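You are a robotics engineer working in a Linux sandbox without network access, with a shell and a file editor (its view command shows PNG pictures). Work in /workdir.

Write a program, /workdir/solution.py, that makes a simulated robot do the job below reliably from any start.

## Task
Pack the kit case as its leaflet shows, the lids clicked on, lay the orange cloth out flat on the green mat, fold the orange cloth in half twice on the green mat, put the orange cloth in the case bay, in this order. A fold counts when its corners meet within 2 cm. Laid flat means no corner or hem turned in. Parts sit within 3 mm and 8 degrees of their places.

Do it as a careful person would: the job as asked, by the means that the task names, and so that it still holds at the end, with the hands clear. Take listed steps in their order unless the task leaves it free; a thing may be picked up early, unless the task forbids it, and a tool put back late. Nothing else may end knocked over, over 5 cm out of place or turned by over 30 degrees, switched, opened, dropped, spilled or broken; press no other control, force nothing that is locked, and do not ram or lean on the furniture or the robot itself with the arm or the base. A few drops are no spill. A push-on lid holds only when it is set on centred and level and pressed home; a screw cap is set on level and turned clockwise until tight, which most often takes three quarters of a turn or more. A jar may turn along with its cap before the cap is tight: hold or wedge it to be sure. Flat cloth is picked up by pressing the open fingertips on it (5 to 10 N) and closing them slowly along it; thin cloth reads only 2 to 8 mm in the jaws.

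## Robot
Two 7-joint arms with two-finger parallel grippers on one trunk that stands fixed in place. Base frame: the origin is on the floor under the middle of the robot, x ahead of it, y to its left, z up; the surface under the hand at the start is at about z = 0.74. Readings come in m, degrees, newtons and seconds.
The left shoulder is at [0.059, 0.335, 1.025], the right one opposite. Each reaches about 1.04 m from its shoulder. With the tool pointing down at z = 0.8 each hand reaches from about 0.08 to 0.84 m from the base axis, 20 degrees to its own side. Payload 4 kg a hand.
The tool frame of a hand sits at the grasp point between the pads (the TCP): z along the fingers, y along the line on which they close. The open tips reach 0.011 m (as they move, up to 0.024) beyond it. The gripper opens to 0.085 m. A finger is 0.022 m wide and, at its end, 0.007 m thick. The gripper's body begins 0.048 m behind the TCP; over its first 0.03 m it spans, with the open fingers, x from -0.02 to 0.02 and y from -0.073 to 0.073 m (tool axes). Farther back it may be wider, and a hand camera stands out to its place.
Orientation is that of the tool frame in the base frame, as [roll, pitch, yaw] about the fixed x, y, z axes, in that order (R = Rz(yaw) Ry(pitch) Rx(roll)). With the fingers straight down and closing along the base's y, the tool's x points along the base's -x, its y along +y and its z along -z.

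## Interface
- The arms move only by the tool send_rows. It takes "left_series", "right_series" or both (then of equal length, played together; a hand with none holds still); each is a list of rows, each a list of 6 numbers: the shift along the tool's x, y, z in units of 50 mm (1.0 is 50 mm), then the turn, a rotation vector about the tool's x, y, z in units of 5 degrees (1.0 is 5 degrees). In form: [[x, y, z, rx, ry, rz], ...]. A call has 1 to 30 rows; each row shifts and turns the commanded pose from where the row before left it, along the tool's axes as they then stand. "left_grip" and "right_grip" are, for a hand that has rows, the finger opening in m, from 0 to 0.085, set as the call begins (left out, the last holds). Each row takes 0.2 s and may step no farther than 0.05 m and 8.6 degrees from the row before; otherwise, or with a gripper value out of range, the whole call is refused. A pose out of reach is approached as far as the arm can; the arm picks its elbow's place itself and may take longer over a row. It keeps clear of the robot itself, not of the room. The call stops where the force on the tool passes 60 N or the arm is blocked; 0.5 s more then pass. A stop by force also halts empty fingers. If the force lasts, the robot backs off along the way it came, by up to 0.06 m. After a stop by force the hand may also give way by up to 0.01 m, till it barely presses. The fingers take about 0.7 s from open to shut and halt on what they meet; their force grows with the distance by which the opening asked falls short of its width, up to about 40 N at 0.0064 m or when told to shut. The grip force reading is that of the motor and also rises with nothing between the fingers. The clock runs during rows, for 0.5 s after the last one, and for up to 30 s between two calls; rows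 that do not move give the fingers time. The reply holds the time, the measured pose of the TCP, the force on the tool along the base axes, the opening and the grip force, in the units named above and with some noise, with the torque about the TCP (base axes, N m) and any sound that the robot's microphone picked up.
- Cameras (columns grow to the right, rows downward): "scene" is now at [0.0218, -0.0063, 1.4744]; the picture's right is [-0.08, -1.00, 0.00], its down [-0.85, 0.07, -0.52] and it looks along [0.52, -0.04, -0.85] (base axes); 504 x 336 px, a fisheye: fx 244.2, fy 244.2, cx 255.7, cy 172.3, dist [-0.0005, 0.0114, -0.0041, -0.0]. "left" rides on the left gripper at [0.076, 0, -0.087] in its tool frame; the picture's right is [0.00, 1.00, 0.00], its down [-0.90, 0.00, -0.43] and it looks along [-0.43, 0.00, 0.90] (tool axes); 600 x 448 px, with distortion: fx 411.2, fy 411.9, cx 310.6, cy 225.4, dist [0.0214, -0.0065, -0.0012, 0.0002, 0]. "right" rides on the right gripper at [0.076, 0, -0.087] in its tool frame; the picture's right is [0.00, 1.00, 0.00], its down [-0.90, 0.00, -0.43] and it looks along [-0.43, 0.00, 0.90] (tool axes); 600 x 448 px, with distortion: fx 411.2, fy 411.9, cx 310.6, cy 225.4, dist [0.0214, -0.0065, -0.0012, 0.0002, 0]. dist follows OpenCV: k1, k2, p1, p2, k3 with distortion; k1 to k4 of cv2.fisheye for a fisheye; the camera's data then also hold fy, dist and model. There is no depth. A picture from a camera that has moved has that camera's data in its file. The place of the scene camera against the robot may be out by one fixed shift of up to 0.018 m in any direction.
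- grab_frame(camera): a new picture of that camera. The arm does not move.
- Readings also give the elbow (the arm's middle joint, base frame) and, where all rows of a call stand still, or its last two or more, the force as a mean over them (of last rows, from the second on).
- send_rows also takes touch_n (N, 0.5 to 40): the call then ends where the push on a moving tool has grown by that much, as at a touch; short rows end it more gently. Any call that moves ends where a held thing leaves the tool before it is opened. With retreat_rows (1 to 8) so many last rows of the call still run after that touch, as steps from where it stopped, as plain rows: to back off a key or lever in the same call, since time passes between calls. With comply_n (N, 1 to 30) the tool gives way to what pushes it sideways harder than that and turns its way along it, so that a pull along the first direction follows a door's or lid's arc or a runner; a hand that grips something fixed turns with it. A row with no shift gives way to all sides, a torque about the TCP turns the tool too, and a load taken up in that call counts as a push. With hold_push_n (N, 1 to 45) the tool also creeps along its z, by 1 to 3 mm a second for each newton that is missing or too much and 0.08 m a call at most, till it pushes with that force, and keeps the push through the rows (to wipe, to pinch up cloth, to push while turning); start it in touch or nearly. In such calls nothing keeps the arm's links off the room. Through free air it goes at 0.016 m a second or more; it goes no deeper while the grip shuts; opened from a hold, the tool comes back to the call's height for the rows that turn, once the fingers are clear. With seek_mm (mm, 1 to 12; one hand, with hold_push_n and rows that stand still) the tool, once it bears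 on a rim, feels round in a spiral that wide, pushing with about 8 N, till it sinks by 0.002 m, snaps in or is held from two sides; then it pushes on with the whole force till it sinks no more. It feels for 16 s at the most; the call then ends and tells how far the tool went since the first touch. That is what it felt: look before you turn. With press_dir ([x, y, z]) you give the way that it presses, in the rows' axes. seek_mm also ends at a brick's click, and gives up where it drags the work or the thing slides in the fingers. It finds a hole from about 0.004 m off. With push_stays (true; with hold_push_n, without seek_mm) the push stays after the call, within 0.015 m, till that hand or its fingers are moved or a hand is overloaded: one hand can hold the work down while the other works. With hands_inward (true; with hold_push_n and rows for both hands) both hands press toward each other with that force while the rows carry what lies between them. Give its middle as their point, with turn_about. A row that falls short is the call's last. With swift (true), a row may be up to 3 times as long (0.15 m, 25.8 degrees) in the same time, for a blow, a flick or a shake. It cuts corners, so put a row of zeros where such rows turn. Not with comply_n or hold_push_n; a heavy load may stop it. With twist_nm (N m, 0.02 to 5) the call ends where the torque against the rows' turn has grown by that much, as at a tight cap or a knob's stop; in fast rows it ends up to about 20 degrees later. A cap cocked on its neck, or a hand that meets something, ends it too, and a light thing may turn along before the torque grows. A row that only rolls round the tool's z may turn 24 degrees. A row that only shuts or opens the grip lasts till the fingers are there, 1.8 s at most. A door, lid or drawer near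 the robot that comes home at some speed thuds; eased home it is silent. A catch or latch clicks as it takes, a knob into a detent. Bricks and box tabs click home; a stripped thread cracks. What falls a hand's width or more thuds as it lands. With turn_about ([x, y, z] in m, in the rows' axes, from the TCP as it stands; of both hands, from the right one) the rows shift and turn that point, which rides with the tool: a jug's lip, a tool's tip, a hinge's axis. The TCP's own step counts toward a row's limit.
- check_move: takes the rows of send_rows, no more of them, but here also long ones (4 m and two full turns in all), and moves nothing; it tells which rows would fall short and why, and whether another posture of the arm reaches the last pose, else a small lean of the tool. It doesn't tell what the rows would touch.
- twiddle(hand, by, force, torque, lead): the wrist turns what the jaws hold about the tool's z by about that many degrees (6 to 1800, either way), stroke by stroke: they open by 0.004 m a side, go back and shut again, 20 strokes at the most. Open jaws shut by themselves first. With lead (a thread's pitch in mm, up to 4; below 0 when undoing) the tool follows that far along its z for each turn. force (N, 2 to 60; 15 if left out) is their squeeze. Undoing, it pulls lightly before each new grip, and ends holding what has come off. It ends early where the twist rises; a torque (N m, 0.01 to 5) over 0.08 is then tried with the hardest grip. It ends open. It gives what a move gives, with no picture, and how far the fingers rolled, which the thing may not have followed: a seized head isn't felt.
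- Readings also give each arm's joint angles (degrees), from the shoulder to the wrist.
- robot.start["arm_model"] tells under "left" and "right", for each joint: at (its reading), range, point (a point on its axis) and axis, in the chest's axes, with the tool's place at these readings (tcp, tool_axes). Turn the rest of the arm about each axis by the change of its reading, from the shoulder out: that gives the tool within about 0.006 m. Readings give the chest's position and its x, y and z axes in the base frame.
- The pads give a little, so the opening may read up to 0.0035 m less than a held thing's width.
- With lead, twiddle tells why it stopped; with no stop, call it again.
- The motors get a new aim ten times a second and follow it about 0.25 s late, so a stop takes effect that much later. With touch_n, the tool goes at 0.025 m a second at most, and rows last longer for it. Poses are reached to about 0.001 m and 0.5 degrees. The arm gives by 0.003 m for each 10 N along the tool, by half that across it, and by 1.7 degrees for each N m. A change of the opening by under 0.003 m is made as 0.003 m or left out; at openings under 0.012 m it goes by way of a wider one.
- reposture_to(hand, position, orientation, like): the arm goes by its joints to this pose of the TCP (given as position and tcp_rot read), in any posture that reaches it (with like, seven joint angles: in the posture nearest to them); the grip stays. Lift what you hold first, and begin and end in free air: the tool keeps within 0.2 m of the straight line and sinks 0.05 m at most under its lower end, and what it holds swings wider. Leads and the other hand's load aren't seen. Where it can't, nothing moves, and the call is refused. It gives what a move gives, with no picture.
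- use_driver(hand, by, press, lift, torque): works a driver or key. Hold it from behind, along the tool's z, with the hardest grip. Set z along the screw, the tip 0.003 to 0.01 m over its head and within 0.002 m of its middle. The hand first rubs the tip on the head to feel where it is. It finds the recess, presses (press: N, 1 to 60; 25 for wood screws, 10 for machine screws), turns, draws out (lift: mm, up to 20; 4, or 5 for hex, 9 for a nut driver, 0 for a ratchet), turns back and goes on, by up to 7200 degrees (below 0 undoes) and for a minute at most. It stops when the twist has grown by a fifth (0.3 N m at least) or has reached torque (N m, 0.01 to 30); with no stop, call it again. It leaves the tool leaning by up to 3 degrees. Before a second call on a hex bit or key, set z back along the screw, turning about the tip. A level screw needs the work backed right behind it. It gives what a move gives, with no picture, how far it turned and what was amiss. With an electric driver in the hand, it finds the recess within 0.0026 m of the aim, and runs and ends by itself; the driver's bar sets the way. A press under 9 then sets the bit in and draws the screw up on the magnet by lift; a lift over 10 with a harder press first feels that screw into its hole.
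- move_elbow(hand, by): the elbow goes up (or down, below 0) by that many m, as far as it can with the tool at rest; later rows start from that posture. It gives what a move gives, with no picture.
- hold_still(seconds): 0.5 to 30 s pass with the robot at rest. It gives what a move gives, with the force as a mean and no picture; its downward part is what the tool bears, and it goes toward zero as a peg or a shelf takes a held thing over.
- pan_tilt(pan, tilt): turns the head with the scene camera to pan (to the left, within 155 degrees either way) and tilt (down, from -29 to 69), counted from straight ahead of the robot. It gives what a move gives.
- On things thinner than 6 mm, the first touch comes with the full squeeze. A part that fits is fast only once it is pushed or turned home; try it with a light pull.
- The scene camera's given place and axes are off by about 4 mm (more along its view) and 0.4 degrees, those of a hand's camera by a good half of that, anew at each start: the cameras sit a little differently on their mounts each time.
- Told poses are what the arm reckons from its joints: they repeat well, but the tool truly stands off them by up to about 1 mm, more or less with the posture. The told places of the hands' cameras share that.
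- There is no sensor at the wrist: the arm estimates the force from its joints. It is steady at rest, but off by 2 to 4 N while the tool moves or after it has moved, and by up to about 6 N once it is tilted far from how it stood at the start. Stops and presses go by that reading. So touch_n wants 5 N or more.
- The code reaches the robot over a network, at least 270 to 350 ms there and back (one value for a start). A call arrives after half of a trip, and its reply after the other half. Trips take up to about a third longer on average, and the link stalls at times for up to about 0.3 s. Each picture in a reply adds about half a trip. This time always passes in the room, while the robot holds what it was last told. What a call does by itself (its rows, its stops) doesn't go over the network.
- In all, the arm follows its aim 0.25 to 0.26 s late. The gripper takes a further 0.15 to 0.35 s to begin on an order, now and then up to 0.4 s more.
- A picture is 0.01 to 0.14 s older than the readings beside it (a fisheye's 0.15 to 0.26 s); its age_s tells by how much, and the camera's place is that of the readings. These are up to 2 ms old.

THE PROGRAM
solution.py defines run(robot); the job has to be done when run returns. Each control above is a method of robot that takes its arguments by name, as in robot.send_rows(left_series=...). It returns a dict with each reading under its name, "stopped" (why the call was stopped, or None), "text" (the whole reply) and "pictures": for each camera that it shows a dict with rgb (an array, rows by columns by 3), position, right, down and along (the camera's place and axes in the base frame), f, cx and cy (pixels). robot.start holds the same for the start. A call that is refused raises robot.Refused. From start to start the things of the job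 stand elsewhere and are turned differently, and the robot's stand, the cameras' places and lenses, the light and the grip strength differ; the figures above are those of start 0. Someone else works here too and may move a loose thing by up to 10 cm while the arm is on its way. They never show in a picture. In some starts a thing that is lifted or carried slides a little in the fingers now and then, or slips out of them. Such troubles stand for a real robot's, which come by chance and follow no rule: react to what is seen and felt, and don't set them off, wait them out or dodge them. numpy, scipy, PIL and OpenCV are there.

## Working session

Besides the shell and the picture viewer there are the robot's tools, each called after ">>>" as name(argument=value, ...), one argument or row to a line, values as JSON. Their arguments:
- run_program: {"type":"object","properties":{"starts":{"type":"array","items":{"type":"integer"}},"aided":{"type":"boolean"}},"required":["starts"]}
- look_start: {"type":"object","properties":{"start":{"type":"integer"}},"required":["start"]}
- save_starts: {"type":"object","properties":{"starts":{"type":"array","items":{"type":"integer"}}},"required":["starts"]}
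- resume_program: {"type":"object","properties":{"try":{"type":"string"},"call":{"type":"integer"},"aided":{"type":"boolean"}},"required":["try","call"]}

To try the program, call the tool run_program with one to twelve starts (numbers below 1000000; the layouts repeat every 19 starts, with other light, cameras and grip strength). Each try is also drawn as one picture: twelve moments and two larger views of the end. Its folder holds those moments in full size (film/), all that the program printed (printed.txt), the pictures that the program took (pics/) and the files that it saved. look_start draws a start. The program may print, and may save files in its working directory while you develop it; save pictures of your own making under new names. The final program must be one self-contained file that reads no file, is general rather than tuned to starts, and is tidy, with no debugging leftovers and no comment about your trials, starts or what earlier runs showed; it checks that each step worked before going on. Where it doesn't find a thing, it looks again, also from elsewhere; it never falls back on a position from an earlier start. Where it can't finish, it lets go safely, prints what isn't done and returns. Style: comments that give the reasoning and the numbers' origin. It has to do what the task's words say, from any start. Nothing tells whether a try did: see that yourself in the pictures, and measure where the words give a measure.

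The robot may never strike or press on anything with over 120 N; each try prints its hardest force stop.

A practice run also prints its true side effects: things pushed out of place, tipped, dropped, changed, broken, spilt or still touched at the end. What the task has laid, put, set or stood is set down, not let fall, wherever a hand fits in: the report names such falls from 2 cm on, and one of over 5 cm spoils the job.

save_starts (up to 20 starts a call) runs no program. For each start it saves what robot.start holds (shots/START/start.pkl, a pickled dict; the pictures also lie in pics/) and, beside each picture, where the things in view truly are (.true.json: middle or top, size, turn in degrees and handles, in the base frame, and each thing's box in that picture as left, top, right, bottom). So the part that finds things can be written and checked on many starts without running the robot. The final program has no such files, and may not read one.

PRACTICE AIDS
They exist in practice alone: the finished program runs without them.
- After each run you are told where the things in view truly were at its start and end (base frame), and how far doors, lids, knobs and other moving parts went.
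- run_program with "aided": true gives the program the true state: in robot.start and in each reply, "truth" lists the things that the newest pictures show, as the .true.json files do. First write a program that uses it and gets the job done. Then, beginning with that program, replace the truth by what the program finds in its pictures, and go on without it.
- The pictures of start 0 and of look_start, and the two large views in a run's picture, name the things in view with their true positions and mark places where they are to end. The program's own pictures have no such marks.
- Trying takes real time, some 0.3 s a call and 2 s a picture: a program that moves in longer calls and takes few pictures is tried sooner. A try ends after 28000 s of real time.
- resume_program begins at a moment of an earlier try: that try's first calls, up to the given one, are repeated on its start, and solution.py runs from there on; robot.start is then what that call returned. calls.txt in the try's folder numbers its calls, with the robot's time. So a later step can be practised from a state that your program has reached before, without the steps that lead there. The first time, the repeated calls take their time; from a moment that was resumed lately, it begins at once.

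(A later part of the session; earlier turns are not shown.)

>>> run_program(
  starts=[114,119,120,121,122,123,126,128,129,130,131,132],
  aided=true,
)

```text
start 114: the program ran to its end; ended at 874 s after 428 calls; force stops 0; side effects: none; picture: runs/070_start114/film.png
truly, at the start (base frame, m): red parts pot middle [0.435, 0.073, 0.761], turned -96.0 degrees; yellow parts pot middle [0.439, 0.249, 0.761], turned -89.0 degrees; blue parts pot middle [0.419, 0.152, 0.761], turned -117.0 degrees; dark pusher middle [0.341, 0.055, 0.768], turned -179.0 degrees; red pot lid middle [0.346, 0.214, 0.748], turned 1.0 degrees; yellow pot lid middle [0.42, -0.093, 0.748], turned -145.0 degrees; blue pot lid middle [0.358, 0.3, 0.748], turned 106.0 degrees; orange cloth middle [0.657, -0.2, 0.758], its own corners [[0.542, -0.182, 0.741], [0.614, -0.3, 0.741], [0.774, -0.268, 0.741], [0.694, -0.141, 0.741]], 33% lying open; green mat top [0.535, -0.215, 0.74], turned -90.0 degrees; case bay top [0.621, 0.15, 0.746], turned -90.0 degrees; kit case middle [0.595, 0.15, 0.755], turned -90.0 degrees; black lock pack middle [0.495, 0.42, 0.748], turned -86.0 degrees; red lock pack middle [0.605, 0.42, 0.748], turned -93.0 degrees; blue lock pack middle [0.715, 0.42, 0.748], turned -88.0 degrees; brown mailer right inner wall middle [0.555, 0.521, 0.741], turned to 0.0 degrees (shut 90.0, open 0.0)
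truly, at the end (base frame, m): red parts pot middle [0.507, 0.234, 0.767], turned -165.0 degrees; yellow parts pot middle [0.507, 0.173, 0.767], turned -178.0 degrees; blue parts pot middle [0.507, 0.113, 0.767], turned -112.0 degrees; dark pusher middle [0.506, 0.058, 0.774], turned 180.0 degrees; red pot lid middle [0.507, 0.234, 0.79], turned 1.0 degrees; yellow pot lid middle [0.507, 0.173, 0.79], turned -144.0 degrees; blue pot lid middle [0.507, 0.113, 0.79], turned 106.0 degrees; orange cloth middle [0.61, 0.158, 0.75], its own corners [[0.55, 0.243, 0.748], [0.548, 0.242, 0.75], [0.564, 0.253, 0.752], [0.562, 0.242, 0.747]], 28% lying open; green mat top [0.535, -0.215, 0.74], turned -90.0 degrees; case bay top [0.621, 0.15, 0.746], turned -90.0 degrees; black lock pack middle [0.495, 0.42, 0.748], turned -86.0 degrees; red lock pack middle [0.605, 0.42, 0.748], turned -93.0 degrees; brown mailer right inner wall middle [0.555, 0.521, 0.741], turned to 0.0 degrees (shut 90.0, open 0.0); brown mailer right front ear middle [0.468, 0.6, 0.741], turned to -0.0 degrees (shut 90.0, open 0.0); brown mailer right outer wall middle [0.555, 0.59, 0.741], turned to -0.0 degrees (shut 90.0, open 0.0); clear case lid middle [0.65, -0.572, 0.751], turned -90.0 degrees
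truly, parts that move: brown mailer right inner wall turns from 90 (shut) to 0 (open) degrees: 0 at the start, 0 to 0 on the way, 0 at the end; brown mailer right front ear turns from 90 (shut) to 0 (open) degrees: -0 at the start, -0 to -0 on the way, -0 at the end; brown mailer right outer wall turns from 90 (shut) to 0 (open) degrees: -0 at the start, -0 to -0 on the way, -0 at the end
The kit is packed and the folded cloth lies in the bay.

start 119: the program ran to its end; ended at 721 s after 349 calls; force stops 0; side effects: none; picture: runs/070_start119/film.png
truly, at the start (base frame, m): red parts pot middle [0.583, 0.152, 0.761], turned -104.0 degrees; yellow parts pot middle [0.534, 0.376, 0.761], turned -85.0 degrees; blue parts pot middle [0.524, 0.077, 0.761], turned -17.0 degrees; dark pusher middle [0.479, 0.346, 0.768], turned 2.0 degrees; red pot lid middle [0.492, 0.286, 0.748], turned -84.0 degrees; yellow pot lid middle [0.511, 0.184, 0.748], turned -67.0 degrees; blue pot lid middle [0.573, 0.295, 0.748], turned 71.0 degrees; orange cloth middle [0.77, -0.131, 0.759], its own corners [[0.653, -0.098, 0.761], [0.715, -0.223, 0.741], [0.755, -0.194, 0.741], [0.842, -0.071, 0.741]], 27% lying open; green mat top [0.685, -0.115, 0.74], turned -90.0 degrees; case bay top [0.771, 0.25, 0.746], turned -90.0 degrees; kit case middle [0.745, 0.25, 0.755], turned -90.0 degrees; black lock pack middle [0.645, 0.52, 0.748], turned -86.0 degrees
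truly, at the end (base frame, m): red parts pot middle [0.657, 0.332, 0.767], turned 177.0 degrees; yellow parts pot middle [0.657, 0.273, 0.767], turned -67.0 degrees; blue parts pot middle [0.657, 0.213, 0.767], turned -17.0 degrees; dark pusher middle [0.657, 0.157, 0.774], turned 3.0 degrees; red pot lid middle [0.657, 0.332, 0.79], turned -134.0 degrees; yellow pot lid middle [0.657, 0.273, 0.79], turned -66.0 degrees; blue pot lid middle [0.657, 0.213, 0.79], turned 0.0 degrees; orange cloth middle [0.768, 0.257, 0.75], its own corners [[0.712, 0.346, 0.752], [0.713, 0.338, 0.747], [0.713, 0.345, 0.748], [0.714, 0.347, 0.75]], 26% lying open; green mat top [0.685, -0.115, 0.74], turned -90.0 degrees; case bay top [0.772, 0.249, 0.746], turned -90.0 degrees; black lock pack middle [0.645, 0.52, 0.748], turned -86.0 degrees
truly, parts that move: brown mailer right inner wall turns from 90 (shut) to 0 (open) degrees: 0 at the start, 0 to 0 on the way, 0 at the end; brown mailer right outer wall turns from 90 (shut) to 0 (open) degrees: -0 at the start, -0 to -0 on the way, -0 at the end; brown mailer right front ear turns from 90 (shut) to 0 (open) degrees: -0 at the start, -0 to -0 on the way, -0 at the end
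The kit is packed and the folded cloth lies in the bay.

start 120: the program ran to its end; ended at 794 s after 397 calls; force stops 0; side effects: none; picture: runs/070_start120/film.png
truly, at the start (base frame, m): red parts pot middle [0.398, 0.006, 0.761], turned -145.0 degrees; yellow parts pot middle [0.391, 0.237, 0.761], turned 176.0 degrees; blue parts pot middle [0.344, 0.091, 0.761], turned 164.0 degrees; dark pusher middle [0.392, 0.162, 0.768], turned -1.0 degrees; red pot lid middle [0.389, -0.186, 0.748], turned -10.0 degrees; yellow pot lid middle [0.321, 0.017, 0.748], turned 40.0 degrees; blue pot lid middle [0.491, -0.167, 0.748], turned -27.0 degrees; orange cloth middle [0.637, -0.227, 0.763], its own corners [[0.562, -0.205, 0.741], [0.634, -0.327, 0.742], [0.649, -0.297, 0.746], [0.637, -0.131, 0.741]], 23% lying open; green mat top [0.535, -0.265, 0.74], turned -90.0 degrees; case bay top [0.621, 0.1, 0.746], turned -90.0 degrees; kit case middle [0.595, 0.1, 0.755], turned -90.0 degrees
truly, at the end (base frame, m): blue parts pot middle [0.507, 0.063, 0.767], turned 163.0 degrees; dark pusher middle [0.507, 0.007, 0.774], turned -2.0 degrees; red pot lid middle [0.507, 0.184, 0.79], turned -10.0 degrees; yellow pot lid middle [0.507, 0.123, 0.79], turned 40.0 degrees; blue pot lid middle [0.507, 0.063, 0.79], turned -27.0 degrees; orange cloth middle [0.449, 0.19, 0.766], its own corners [[0.42, 0.261, 0.741], [0.47, 0.265, 0.741], [0.443, 0.277, 0.741], [0.423, 0.253, 0.741]], 18% lying open; green mat top [0.535, -0.265, 0.74], turned -90.0 degrees; case bay top [0.621, 0.1, 0.746], turned -90.0 degrees; black lock pack middle [0.495, 0.37, 0.748], turned -86.0 degrees; brown mailer right front ear middle [0.468, 0.55,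 0.741], turned to -0.0 degrees (shut 90.0, open 0.0); brown mailer right inner wall middle [0.555, 0.471, 0.741], turned to 0.0 degrees (shut 90.0, open 0.0); red lock pack middle [0.605, 0.37, 0.748], turned -93.0 degrees; brown mailer right outer wall middle [0.555, 0.54, 0.741], turned to -0.0 degrees (shut 90.0, open 0.0); brown mailer front wall middle [0.467, 0.66, 0.741], turned to 0.0 degrees (shut 90.0, open 0.0); brown mailer right back ear middle [0.642, 0.55, 0.741], turned to 0.0 degrees (shut 90.0, open 0.0); brown mailer middle [0.555, 0.66, 0.741], turned -90.0 degrees
truly, parts that move: brown mailer right front ear turns from 90 (shut) to 0 (open) degrees: -0 at the start, -0 to -0 on the way, -0 at the end; brown mailer right inner wall turns from 90 (shut) to 0 (open) degrees: 0 at the start, 0 to 0 on the way, 0 at the end; brown mailer right wall top turns from 90 (shut) to 0 (open) degrees: 0 at the start, 0 to 0 on the way, 0 at the end; brown mailer right outer wall turns from 90 (shut) to 0 (open) degrees: -0 at the start, -0 to -0 on the way, -0 at the end; brown mailer front wall turns from 90 (shut) to 0 (open) degrees: 0 at the start, 0 to 0 on the way, 0 at the end; brown mailer right back ear turns from 90 (shut) to 0 (open) degrees: 0 at the start, 0 to 0 on the way, 0 at the end
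Stopped because a hand fell short of its pose.  Not done: lay the cloth flat, fold it twice and put it in the bay; make sure that the parts still sit right.

start 121: the program ran to its end; ended at 747 s after 377 calls; force stops 0; side effects: none; picture: runs/070_start121/film.png
truly, at the start (base frame, m): red parts pot middle [0.465, 0.121, 0.761], turned -80.0 degrees; yellow parts pot middle [0.455, 0.289, 0.761], turned -125.0 degrees; blue parts pot middle [0.508, -0.063, 0.761], turned -37.0 degrees; dark pusher middle [0.405, 0.104, 0.768], turned 95.0 degrees; red pot lid middle [0.374, 0.274, 0.748], turned -32.0 degrees; yellow pot lid middle [0.416, 0.197, 0.748], turned 93.0 degrees; blue pot lid middle [0.478, 0.204, 0.748], turned -177.0 degrees; orange cloth middle [0.657, -0.124, 0.759], its own corners [[0.574, -0.089, 0.741], [0.614, -0.229, 0.741], [0.754, -0.197, 0.742], [0.699, -0.051, 0.742]], 29% lying open; green mat top [0.585, -0.165, 0.74], turned -90.0 degrees; case bay top [0.671, 0.2, 0.746], turned -90.0 degrees; kit case middle [0.645, 0.2, 0.755], turned -90.0 degrees; black lock pack middle [0.545, 0.47, 0.748], turned -86.0 degrees; red lock pack middle [0.655, 0.47, 0.748], turned -93.0 degrees; brown mailer right inner wall middle [0.605, 0.571, 0.741], turned to 0.0 degrees (shut 90.0, open 0.0); blue lock pack middle [0.765, 0.47, 0.748], turned -88.0 degrees
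truly, at the end (base frame, m): red parts pot middle [0.556, 0.283, 0.767], turned -78.0 degrees; yellow parts pot middle [0.557, 0.223, 0.767], turned -174.0 degrees; blue parts pot middle [0.557, 0.163, 0.767], turned -37.0 degrees; dark pusher middle [0.557, 0.107, 0.774], turned 96.0 degrees; red pot lid middle [0.556, 0.283, 0.79], turned -30.0 degrees; yellow pot lid middle [0.557, 0.223, 0.79], turned 25.0 degrees; blue pot lid middle [0.557, 0.163, 0.79], turned 115.0 degrees; orange cloth middle [0.661, 0.209, 0.75], its own corners [[0.616, 0.302, 0.753], [0.608, 0.293, 0.747], [0.599, 0.293, 0.748], [0.6, 0.295, 0.749]], 27% lying open; green mat top [0.585, -0.165, 0.74], turned -90.0 degrees; case bay top [0.671, 0.2, 0.746], turned -90.0 degrees; black lock pack middle [0.545, 0.47, 0.748], turned -86.0 degrees; red lock pack middle [0.655, 0.47, 0.748], turned -93.0 degrees; brown mailer right inner wall middle [0.605, 0.571, 0.741], turned to 0.0 degrees (shut 90.0, open 0.0); brown mailer right front ear middle [0.518, 0.65, 0.741], turned to -0.0 degrees (shut 90.0, open 0.0); kit case middle [0.645, 0.2, 0.755], turned -90.0 degrees; brown mailer right outer wall middle [0.605, 0.64, 0.741], turned to -0.0 degrees (shut 90.0, open 0.0)
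truly, parts that move: brown mailer right inner wall turns from 90 (shut) to 0 (open) degrees: 0 at the start, 0 to 0 on the way, 0 at the end; brown mailer right front ear turns from 90 (shut) to 0 (open) degrees: -0 at the start, -0 to -0 on the way, -0 at the end; brown mailer right wall top turns from 90 (shut) to 0 (open) degrees: 0 at the start, 0 to 0 on the way, 0 at the end; brown mailer right outer wall turns from 90 (shut) to 0 (open) degrees: -0 at the start, -0 to -0 on the way, -0 at the end
The kit is packed and the folded cloth lies in the bay.

start 122: the program crashed; ended at 818 s after 398 calls; force stops 0; side effects: none; picture: runs/070_start122/film.png
truly, at the start (base frame, m): red parts pot middle [0.55, 0.191, 0.761], turned 74.0 degrees; yellow parts pot middle [0.62, 0.412, 0.761], turned -90.0 degrees; blue parts pot middle [0.57, 0.268, 0.761], turned -81.0 degrees; dark pusher middle [0.541, 0.055, 0.768], turned -33.0 degrees; red pot lid middle [0.48, 0.248, 0.748], turned -89.0 degrees; yellow pot lid middle [0.563, -0.034, 0.748], turned 91.0 degrees; blue pot lid middle [0.516, 0.36, 0.748], turned -11.0 degrees; orange cloth middle [0.766, -0.139, 0.759], its own corners [[0.676, -0.127, 0.742], [0.764, -0.216, 0.741], [0.766, -0.217, 0.747], [0.796, -0.054, 0.751]], 25% lying open; green mat top [0.685, -0.115, 0.74], turned -90.0 degrees; case bay top [0.771, 0.25, 0.746], turned -90.0 degrees; kit case middle [0.745, 0.25, 0.755], turned -90.0 degrees; black lock pack middle [0.645, 0.52, 0.748], turned -86.0 degrees
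truly, at the end (base frame, m): red parts pot middle [0.657, 0.335, 0.767], turned 45.0 degrees; yellow parts pot middle [0.657, 0.275, 0.767], turned -91.0 degrees; blue parts pot middle [0.656, 0.215, 0.767], turned -136.0 degrees; dark pusher middle [0.656, 0.159, 0.774], turned -33.0 degrees; red pot lid middle [0.657, 0.335, 0.79], turned -90.0 degrees; yellow pot lid middle [0.657, 0.275, 0.79], turned 91.0 degrees; blue pot lid middle [0.656, 0.215, 0.79], turned -7.0 degrees; orange cloth middle [0.704, -0.04, 0.758], its own corners [[0.68, 0.035, 0.741], [0.713, 0.013, 0.741], [0.672, -0.102, 0.741], [0.592, -0.087, 0.744]], 25% lying open; green mat top [0.685, -0.115, 0.74], turned -90.0 degrees; case bay top [0.771, 0.25, 0.746], turned -90.0 degrees; black lock pack middle [0.645, 0.52, 0.748], turned -86.0 degrees
truly, parts that move: brown mailer right inner wall turns from 90 (shut) to 0 (open) degrees: 0 at the start, 0 to 0 on the way, 0 at the end; brown mailer right outer wall turns from 90 (shut) to 0 (open) degrees: -0 at the start, -0 to -0 on the way, -0 at the end; brown mailer right front ear turns from 90 (shut) to 0 (open) degrees: -0 at the start, -0 to -0 on the way, -0 at the end
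dev stop

start 123: the program ran to its end; ended at 370 s after 192 calls; force stops 0; side effects: none; picture: runs/070_start123/film.png
truly, at the start (base frame, m): red parts pot middle [0.413, 0.098, 0.761], turned -98.0 degrees; yellow parts pot middle [0.339, 0.2, 0.761], turned 125.0 degrees; blue parts pot middle [0.572, -0.046, 0.761], turned 42.0 degrees; dark pusher middle [0.468, -0.042, 0.768], turned 107.0 degrees; red pot lid middle [0.342, 0.062, 0.748], turned -172.0 degrees; yellow pot lid middle [0.421, 0.212, 0.748], turned 139.0 degrees; blue pot lid middle [0.415, 0.291, 0.748], turned -113.0 degrees; orange cloth middle [0.639, -0.254, 0.761], its own corners [[0.557, -0.24, 0.741], [0.626, -0.361, 0.742], [0.76, -0.28, 0.741], [0.638, -0.151, 0.742]], 28% lying open; green mat top [0.535, -0.215, 0.74], turned -90.0 degrees; case bay top [0.621, 0.15, 0.746], turned -90.0 degrees; kit case middle [0.595, 0.15, 0.755], turned -90.0 degrees; black lock pack middle [0.495, 0.42, 0.748], turned -86.0 degrees; red lock pack middle [0.605, 0.42, 0.748], turned -93.0 degrees; blue lock pack middle [0.715, 0.42, 0.748], turned -88.0 degrees; brown mailer right inner wall middle [0.555, 0.521, 0.741], turned to 0.0 degrees (shut 90.0, open 0.0); brown mailer right wall top middle [0.555, 0.555, 0.741], turned to 0.0 degrees (shut 90.0, open 0.0)
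truly, at the end (base frame, m): red parts pot middle [0.507, 0.233, 0.767], turned -170.0 degrees; yellow parts pot middle [0.507, 0.173, 0.767], turned 76.0 degrees; blue parts pot middle [0.506, 0.113, 0.767], turned 43.0 degrees; dark pusher middle [0.468, -0.042, 0.768], turned 107.0 degrees; red pot lid middle [0.492, 0.373, 0.748], turned -170.0 degrees; yellow pot lid middle [0.421, 0.212, 0.748], turned 139.0 degrees; blue pot lid middle [0.415, 0.291, 0.748], turned -113.0 degrees; orange cloth middle [0.639, -0.254, 0.761], its own corners [[0.557, -0.24, 0.741], [0.626, -0.361, 0.742], [0.76, -0.28, 0.741], [0.638, -0.151, 0.742]], 28% lying open; green mat top [0.535, -0.215, 0.74], turned -90.0 degrees; case bay top [0.621, 0.15, 0.746], turned -90.0 degrees; black lock pack middle [0.495, 0.42, 0.748], turned -86.0 degrees; red lock pack middle [0.605, 0.42, 0.748], turned -93.0 degrees; brown mailer right inner wall middle [0.555, 0.521, 0.741], turned to 0.0 degrees (shut 90.0, open 0.0); brown mailer right front ear middle [0.468, 0.6, 0.741], turned to -0.0 degrees (shut 90.0, open 0.0); brown mailer right outer wall middle [0.555, 0.59, 0.741], turned to -0.0 degrees (shut 90.0, open 0.0); clear case lid middle [0.65, -0.572, 0.751], turned -90.0 degrees
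truly, parts that move: brown mailer right inner wall turns from 90 (shut) to 0 (open) degrees: 0 at the start, 0 to 0 on the way, 0 at the end; brown mailer right wall top turns from 90 (shut) to 0 (open) degrees: 0 at the start, 0 to 0 on the way, 0 at the end; brown mailer right front ear turns from 90 (shut) to 0 (open) degrees: -0 at the start, -0 to -0 on the way, -0 at the end; brown mailer right outer wall turns from 90 (shut) to 0 (open) degrees: -0 at the start, -0 to -0 on the way, -0 at the end
Stopped because the red lid could not be packed.  Not done: pack the kit; lay the cloth flat, fold it twice and put it in the bay; make sure that the parts still sit right.

start 126: the program ran to its end; ended at 878 s after 417 calls; force stops 0; side effects: none; picture: runs/070_start126/film.png
truly, at the start (base frame, m): red parts pot middle [0.515, -0.069, 0.761], turned 163.0 degrees; yellow parts pot middle [0.485, 0.364, 0.761], turned -93.0 degrees; blue parts pot middle [0.405, 0.301, 0.761], turned -139.0 degrees; dark pusher middle [0.442, 0.18, 0.768], turned -107.0 degrees; red pot lid middle [0.398, 0.119, 0.748], turned 85.0 degrees; yellow pot lid middle [0.553, 0.049, 0.748], turned 6.0 degrees; blue pot lid middle [0.381, 0.383, 0.748], turned 134.0 degrees; orange cloth middle [0.686, -0.128, 0.762], its own corners [[0.603, -0.095, 0.747], [0.662, -0.218, 0.742], [0.692, -0.195, 0.741], [0.711, -0.036, 0.742]], 23% lying open; green mat top [0.585, -0.115, 0.74], turned -90.0 degrees; case bay top [0.671, 0.25, 0.746], turned -90.0 degrees; kit case middle [0.645, 0.25, 0.755], turned -90.0 degrees; clear case lid middle [0.7, -0.472, 0.751], turned -90.0 degrees
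truly, at the end (base frame, m): red parts pot middle [0.558, 0.335, 0.767], turned 163.0 degrees; yellow parts pot middle [0.558, 0.275, 0.767], turned -154.0 degrees; blue parts pot middle [0.557, 0.215, 0.767], turned -145.0 degrees; dark pusher middle [0.557, 0.159, 0.774], turned -107.0 degrees; red pot lid middle [0.558, 0.335, 0.79], turned 86.0 degrees; yellow pot lid middle [0.558, 0.275, 0.79], turned 6.0 degrees; blue pot lid middle [0.557, 0.215, 0.79], turned 129.0 degrees; orange cloth middle [0.665, 0.254, 0.75], its own corners [[0.604, 0.337, 0.747], [0.613, 0.334, 0.758], [0.596, 0.33, 0.751], [0.599, 0.34, 0.748]], 27% lying open; green mat top [0.585, -0.115, 0.74], turned -90.0 degrees; case bay top [0.672, 0.25, 0.746], turned -90.0 degrees; black lock pack middle [0.545, 0.52, 0.748], turned -86.0 degrees; kit case middle [0.646, 0.251, 0.755], turned -90.0 degrees; red lock pack middle [0.655, 0.52, 0.748], turned -93.0 degrees; brown mailer right inner wall middle [0.605, 0.621, 0.741], turned to 0.0 degrees (shut 90.0, open 0.0); clear case lid middle [0.7, -0.472, 0.751], turned -90.0 degrees; brown mailer right front ear middle [0.518, 0.7, 0.741], turned to -0.0 degrees (shut 90.0, open 0.0)
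truly, parts that move: brown mailer right inner wall turns from 90 (shut) to 0 (open) degrees: 0 at the start, 0 to 0 on the way, 0 at the end; brown mailer right front ear turns from 90 (shut) to 0 (open) degrees: -0 at the start, -0 to -0 on the way, -0 at the end; brown mailer right outer wall turns from 90 (shut) to 0 (open) degrees: -0 at the start, -0 to -0 on the way, -0 at the end
The kit is packed and the folded cloth lies in the bay.

start 128: the program ran to its end; ended at 800 s after 404 calls; force stops 0; side effects: none; picture: runs/070_start128/film.png
truly, at the start (base frame, m): red parts pot middle [0.546, 0.016, 0.761], turned 26.0 degrees; yellow parts pot middle [0.515, 0.383, 0.761], turned 28.0 degrees; blue parts pot middle [0.488, 0.189, 0.761], turned -4.0 degrees; dark pusher middle [0.514, 0.112, 0.768], turned -163.0 degrees; red pot lid middle [0.513, 0.291, 0.748], turned -97.0 degrees; yellow pot lid middle [0.443, 0.102, 0.748], turned 98.0 degrees; blue pot lid middle [0.443, 0.263, 0.748], turned 155.0 degrees; orange cloth middle [0.706, -0.116, 0.756], its own corners [[0.621, -0.074, 0.741], [0.638, -0.213, 0.741], [0.804, -0.212, 0.741], [0.744, -0.051, 0.741]], 38% lying open; green mat top [0.635, -0.115, 0.74], turned -90.0 degrees; case bay top [0.721, 0.25, 0.746], turned -90.0 degrees; kit case middle [0.695, 0.25, 0.755], turned -90.0 degrees; black lock pack middle [0.595, 0.52, 0.748], turned -86.0 degrees
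truly, at the end (base frame, m): red parts pot middle [0.607, 0.333, 0.767], turned 26.0 degrees; yellow parts pot middle [0.608, 0.274, 0.767], turned 10.0 degrees; blue parts pot middle [0.607, 0.214, 0.767], turned -5.0 degrees; dark pusher middle [0.607, 0.158, 0.774], turned -153.0 degrees; red pot lid middle [0.607, 0.333, 0.79], turned -167.0 degrees; yellow pot lid middle [0.608, 0.274, 0.79], turned 47.0 degrees; blue pot lid middle [0.607, 0.214, 0.79], turned 154.0 degrees; orange cloth middle [0.72, 0.252, 0.751], its own corners [[0.646, 0.329, 0.748], [0.663, 0.335, 0.753], [0.659, 0.336, 0.755], [0.66, 0.332, 0.749]], 26% lying open; green mat top [0.635, -0.115, 0.74], turned -90.0 degrees; case bay top [0.722, 0.25, 0.746], turned -90.0 degrees; black lock pack middle [0.595, 0.52, 0.748], turned -86.0 degrees; kit case middle [0.696, 0.25, 0.755], turned -90.0 degrees; red lock pack middle [0.705, 0.52, 0.748], turned -93.0 degrees; brown mailer right inner wall middle [0.655, 0.621, 0.741], turned to 0.0 degrees (shut 90.0, open 0.0); brown mailer right front ear middle [0.568, 0.7, 0.741], turned to -0.0 degrees (shut 90.0, open 0.0)
truly, parts that move: brown mailer right inner wall turns from 90 (shut) to 0 (open) degrees: 0 at the start, 0 to 0 on the way, 0 at the end; brown mailer right front ear turns from 90 (shut) to 0 (open) degrees: -0 at the start, -0 to -0 on the way, -0 at the end; brown mailer right outer wall turns from 90 (shut) to 0 (open) degrees: -0 at the start, -0 to -0 on the way, -0 at the end
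The kit is packed and the folded cloth lies in the bay.

start 129: the program ran to its end; ended at 860 s after 419 calls; force stops 0; side effects: none; picture: runs/070_start129/film.png
truly, at the start (base frame, m): red parts pot middle [0.354, 0.171, 0.761], turned 17.0 degrees; yellow parts pot middle [0.351, 0.343, 0.761], turned -20.0 degrees; blue parts pot middle [0.521, 0.415, 0.761], turned -155.0 degrees; dark pusher middle [0.412, 0.146, 0.768], turned 171.0 degrees; red pot lid middle [0.445, -0.069, 0.748], turned -80.0 degrees; yellow pot lid middle [0.352, 0.253, 0.748], turned 125.0 degrees; blue pot lid middle [0.428, 0.223, 0.748], turned 177.0 degrees; orange cloth middle [0.626, -0.055, 0.76], its own corners [[0.524, -0.042, 0.741], [0.608, -0.167, 0.741], [0.754, -0.094, 0.741], [0.637, 0.029, 0.741]], 30% lying open; green mat top [0.535, -0.115, 0.74], turned -90.0 degrees; case bay top [0.621, 0.25, 0.746], turned -90.0 degrees; kit case middle [0.595, 0.25, 0.755], turned -90.0 degrees; black lock pack middle [0.495, 0.52, 0.748], turned -86.0 degrees; clear case lid middle [0.65, -0.472, 0.751], turned -90.0 degrees; red lock pack middle [0.605, 0.52, 0.748], turned -93.0 degrees
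truly, at the end (base frame, m): red parts pot middle [0.506, 0.332, 0.767], turned 7.0 degrees; yellow parts pot middle [0.506, 0.272, 0.767], turned -91.0 degrees; blue parts pot middle [0.506, 0.213, 0.767], turned -160.0 degrees; dark pusher middle [0.506, 0.157, 0.774], turned 141.0 degrees; red pot lid middle [0.506, 0.332, 0.79], turned -81.0 degrees; yellow pot lid middle [0.506, 0.272, 0.79], turned 99.0 degrees; blue pot lid middle [0.506, 0.213, 0.79], turned 63.0 degrees; orange cloth middle [0.609, 0.254, 0.75], its own corners [[0.564, 0.344, 0.754], [0.547, 0.333, 0.747], [0.546, 0.336, 0.748], [0.547, 0.336, 0.76]], 27% lying open; green mat top [0.535, -0.115, 0.74], turned -90.0 degrees; case bay top [0.621, 0.249, 0.746], turned -90.0 degrees; black lock pack middle [0.495, 0.52, 0.748], turned -86.0 degrees; red lock pack middle [0.605, 0.52, 0.748], turned -93.0 degrees; kit case middle [0.595, 0.249, 0.755], turned -90.0 degrees; clear case lid middle [0.65, -0.472, 0.751], turned -90.0 degrees; brown mailer right inner wall middle [0.555, 0.621, 0.741], turned to 0.0 degrees (shut 90.0, open 0.0); brown mailer right front ear middle [0.468, 0.7, 0.741], turned to -0.0 degrees (shut 90.0, open 0.0)
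truly, parts that move: brown mailer right inner wall turns from 90 (shut) to 0 (open) degrees: 0 at the start, 0 to 0 on the way, 0 at the end; brown mailer right front ear turns from 90 (shut) to 0 (open) degrees: -0 at the start, -0 to -0 on the way, -0 at the end; brown mailer right outer wall turns from 90 (shut) to 0 (open) degrees: -0 at the start, -0 to -0 on the way, -0 at the end
The kit is packed and the folded cloth lies in the bay.

start 130: the program crashed; ended at 711 s after 347 calls; force stops 0; side effects: none; picture: runs/070_start130/film.png
truly, at the start (base frame, m): red parts pot middle [0.418, 0.069, 0.761], turned -151.0 degrees; yellow parts pot middle [0.426, 0.285, 0.761], turned -107.0 degrees; blue parts pot middle [0.341, 0.042, 0.761], turned -133.0 degrees; dark pusher middle [0.381, -0.141, 0.768], turned -29.0 degrees; red pot lid middle [0.409, 0.162, 0.748], turned -96.0 degrees; yellow pot lid middle [0.331, 0.185, 0.748], turned -166.0 degrees; blue pot lid middle [0.347, 0.278, 0.748], turned -87.0 degrees; orange cloth middle [0.598, -0.152, 0.764], its own corners [[0.536, -0.119, 0.742], [0.585, -0.244, 0.741], [0.595, -0.187, 0.751], [0.615, -0.056, 0.741]], 22% lying open; green mat top [0.535, -0.215, 0.74], turned -90.0 degrees; case bay top [0.621, 0.15, 0.746], turned -90.0 degrees; kit case middle [0.595, 0.15, 0.755], turned -90.0 degrees; black lock pack middle [0.495, 0.42, 0.748], turned -86.0 degrees; red lock pack middle [0.605, 0.42, 0.748], turned -93.0 degrees; blue lock pack middle [0.715, 0.42, 0.748], turned -88.0 degrees; brown mailer right inner wall middle [0.555, 0.521, 0.741], turned to 0.0 degrees (shut 90.0, open 0.0)
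truly, at the end (base frame, m): red parts pot middle [0.507, 0.234, 0.767], turned 157.0 degrees; yellow parts pot middle [0.507, 0.174, 0.767], turned -156.0 degrees; blue parts pot middle [0.507, 0.114, 0.767], turned -132.0 degrees; dark pusher middle [0.506, 0.058, 0.774], turned -31.0 degrees; red pot lid middle [0.507, 0.234, 0.79], turned -146.0 degrees; yellow pot lid middle [0.507, 0.174, 0.79], turned -169.0 degrees; blue pot lid middle [0.507, 0.114, 0.79], turned -86.0 degrees; orange cloth middle [0.556, -0.142, 0.751], its own corners [[0.462, -0.201, 0.741], [0.479, -0.128, 0.741], [0.452, -0.093, 0.741], [0.576, -0.072, 0.748]], 32% lying open; green mat top [0.535, -0.215, 0.74], turned -90.0 degrees; case bay top [0.621, 0.15, 0.746], turned -90.0 degrees; black lock pack middle [0.495, 0.42, 0.748], turned -86.0 degrees; red lock pack middle [0.605, 0.42, 0.748], turned -93.0 degrees; brown mailer right inner wall middle [0.555, 0.521, 0.741], turned to 0.0 degrees (shut 90.0, open 0.0); brown mailer right front ear middle [0.468, 0.6, 0.741], turned to -0.0 degrees (shut 90.0, open 0.0); brown mailer right outer wall middle [0.555, 0.59, 0.741], turned to -0.0 degrees (shut 90.0, open 0.0); kit case middle [0.595, 0.15, 0.755], turned -90.0 degrees
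truly, parts that move: brown mailer right inner wall turns from 90 (shut) to 0 (open) degrees: 0 at the start, 0 to 0 on the way, 0 at the end; brown mailer right front ear turns from 90 (shut) to 0 (open) degrees: -0 at the start, -0 to -0 on the way, -0 at the end; brown mailer right wall top turns from 90 (shut) to 0 (open) degrees: 0 at the start, 0 to 0 on the way, 0 at the end; brown mailer right outer wall turns from 90 (shut) to 0 (open) degrees: -0 at the start, -0 to -0 on the way, -0 at the end
dev stop

start 131: the program ran to its end; ended at 953 s after 472 calls; force stops 1, the hardest at 60 N; side effects: none; picture: runs/070_start131/film.png
truly, at the start (base frame, m): red parts pot middle [0.361, -0.079, 0.761], turned -35.0 degrees; yellow parts pot middle [0.414, 0.17, 0.761], turned 81.0 degrees; blue parts pot middle [0.432, 0.284, 0.761], turned -16.0 degrees; dark pusher middle [0.419, 0.028, 0.768], turned -8.0 degrees; red pot lid middle [0.336, 0.14, 0.748], turned 53.0 degrees; yellow pot lid middle [0.319, 0.058, 0.748], turned -19.0 degrees; blue pot lid middle [0.333, 0.258, 0.748], turned -93.0 degrees; orange cloth middle [0.66, -0.253, 0.76], its own corners [[0.583, -0.219, 0.742], [0.59, -0.345, 0.742], [0.771, -0.31, 0.741], [0.68, -0.171, 0.742]], 27% lying open; green mat top [0.535, -0.215, 0.74], turned -90.0 degrees; case bay top [0.621, 0.15, 0.746], turned -90.0 degrees; kit case middle [0.595, 0.15, 0.755], turned -90.0 degrees; black lock pack middle [0.495, 0.42, 0.748], turned -86.0 degrees; red lock pack middle [0.605, 0.42, 0.748], turned -93.0 degrees; blue lock pack middle [0.715, 0.42, 0.748], turned -88.0 degrees; brown mailer right inner wall middle [0.555, 0.521, 0.741], turned to 0.0 degrees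 (shut 90.0, open 0.0)
truly, at the end (base frame, m): red parts pot middle [0.507, 0.235, 0.767], turned -35.0 degrees; yellow parts pot middle [0.507, 0.175, 0.767], turned 22.0 degrees; blue parts pot middle [0.507, 0.114, 0.767], turned -49.0 degrees; dark pusher middle [0.506, 0.059, 0.774], turned -59.0 degrees; red pot lid middle [0.507, 0.235, 0.79], turned 53.0 degrees; yellow pot lid middle [0.507, 0.175, 0.79], turned -19.0 degrees; blue pot lid middle [0.507, 0.114, 0.79], turned -93.0 degrees; orange cloth middle [0.609, 0.156, 0.75], its own corners [[0.544, 0.237, 0.751], [0.545, 0.24, 0.749], [0.548, 0.234, 0.747], [0.571, 0.243, 0.76]], 26% lying open; green mat top [0.535, -0.215, 0.74], turned -90.0 degrees; case bay top [0.621, 0.15, 0.746], turned -90.0 degrees; black lock pack middle [0.495, 0.42, 0.748], turned -86.0 degrees; red lock pack middle [0.605, 0.42, 0.748], turned -93.0 degrees; brown mailer right inner wall middle [0.555, 0.521, 0.741], turned to 0.0 degrees (shut 90.0, open 0.0); brown mailer right front ear middle [0.468, 0.6, 0.741], turned to -0.0 degrees (shut 90.0, open 0.0); brown mailer right outer wall middle [0.555, 0.59, 0.741], turned to -0.0 degrees (shut 90.0, open 0.0); clear case lid middle [0.65, -0.572, 0.751], turned -90.0 degrees
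truly, parts that move: brown mailer right inner wall turns from 90 (shut) to 0 (open) degrees: 0 at the start, 0 to 0 on the way, 0 at the end; brown mailer right front ear turns from 90 (shut) to 0 (open) degrees: -0 at the start, -0 to -0 on the way, -0 at the end; brown mailer right outer wall turns from 90 (shut) to 0 (open) degrees: -0 at the start, -0 to -0 on the way, -0 at the end
The kit is packed and the folded cloth lies in the bay.

start 132: the program ran to its end; ended at 759 s after 376 calls; force stops 0; side effects: none; picture: runs/070_start132/film.png
truly, at the start (base frame, m): red parts pot middle [0.516, -0.035, 0.761], turned -163.0 degrees; yellow parts pot middle [0.513, 0.302, 0.761], turned -14.0 degrees; blue parts pot middle [0.521, 0.224, 0.761], turned -80.0 degrees; dark pusher middle [0.457, 0.148, 0.768], turned 76.0 degrees; red pot lid middle [0.445, 0.215, 0.748], turned -92.0 degrees; yellow pot lid middle [0.516, 0.122, 0.748], turned 106.0 degrees; blue pot lid middle [0.44, 0.337, 0.748], turned -37.0 degrees; orange cloth middle [0.769, -0.159, 0.757], its own corners [[0.691, -0.123, 0.741], [0.713, -0.256, 0.741], [0.905, -0.222, 0.741], [0.819, -0.074, 0.741]], 35% lying open; green mat top [0.635, -0.165, 0.74], turned -90.0 degrees; case bay top [0.721, 0.2, 0.746], turned -90.0 degrees; kit case middle [0.695, 0.2, 0.755], turned -90.0 degrees
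truly, at the end (base frame, m): red parts pot middle [0.606, 0.283, 0.767], turned -164.0 degrees; yellow parts pot middle [0.607, 0.224, 0.767], turned -64.0 degrees; blue parts pot middle [0.606, 0.163, 0.767], turned -139.0 degrees; dark pusher middle [0.607, 0.108, 0.774], turned 77.0 degrees; red pot lid middle [0.606, 0.283, 0.79], turned -94.0 degrees; yellow pot lid middle [0.607, 0.224, 0.79], turned 46.0 degrees; blue pot lid middle [0.606, 0.163, 0.79], turned -37.0 degrees; orange cloth middle [0.718, 0.203, 0.75], its own corners [[0.649, 0.282, 0.756], [0.649, 0.284, 0.749], [0.652, 0.284, 0.747], [0.665, 0.285, 0.755]], 26% lying open; green mat top [0.635, -0.165, 0.74], turned -90.0 degrees; case bay top [0.721, 0.2, 0.746], turned -90.0 degrees; black lock pack middle [0.595, 0.47, 0.748], turned -86.0 degrees; brown mailer right front ear middle [0.568, 0.65, 0.741], turned to -0.0 degrees (shut 90.0, open 0.0); red lock pack middle [0.705, 0.47, 0.748], turned -93.0 degrees; brown mailer right inner wall middle [0.655, 0.571, 0.741], turned to 0.0 degrees (shut 90.0, open 0.0); kit case middle [0.695, 0.2, 0.755], turned -90.0 degrees; brown mailer right outer wall middle [0.655, 0.64, 0.741], turned to -0.0 degrees (shut 90.0, open 0.0)
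truly, parts that move: brown mailer right front ear turns from 90 (shut) to 0 (open) degrees: -0 at the start, -0 to -0 on the way, -0 at the end; brown mailer right inner wall turns from 90 (shut) to 0 (open) degrees: 0 at the start, 0 to 0 on the way, 0 at the end; brown mailer right outer wall turns from 90 (shut) to 0 (open) degrees: -0 at the start, -0 to -0 on the way, -0 at the end
The kit is packed and the folded cloth lies in the bay.
```

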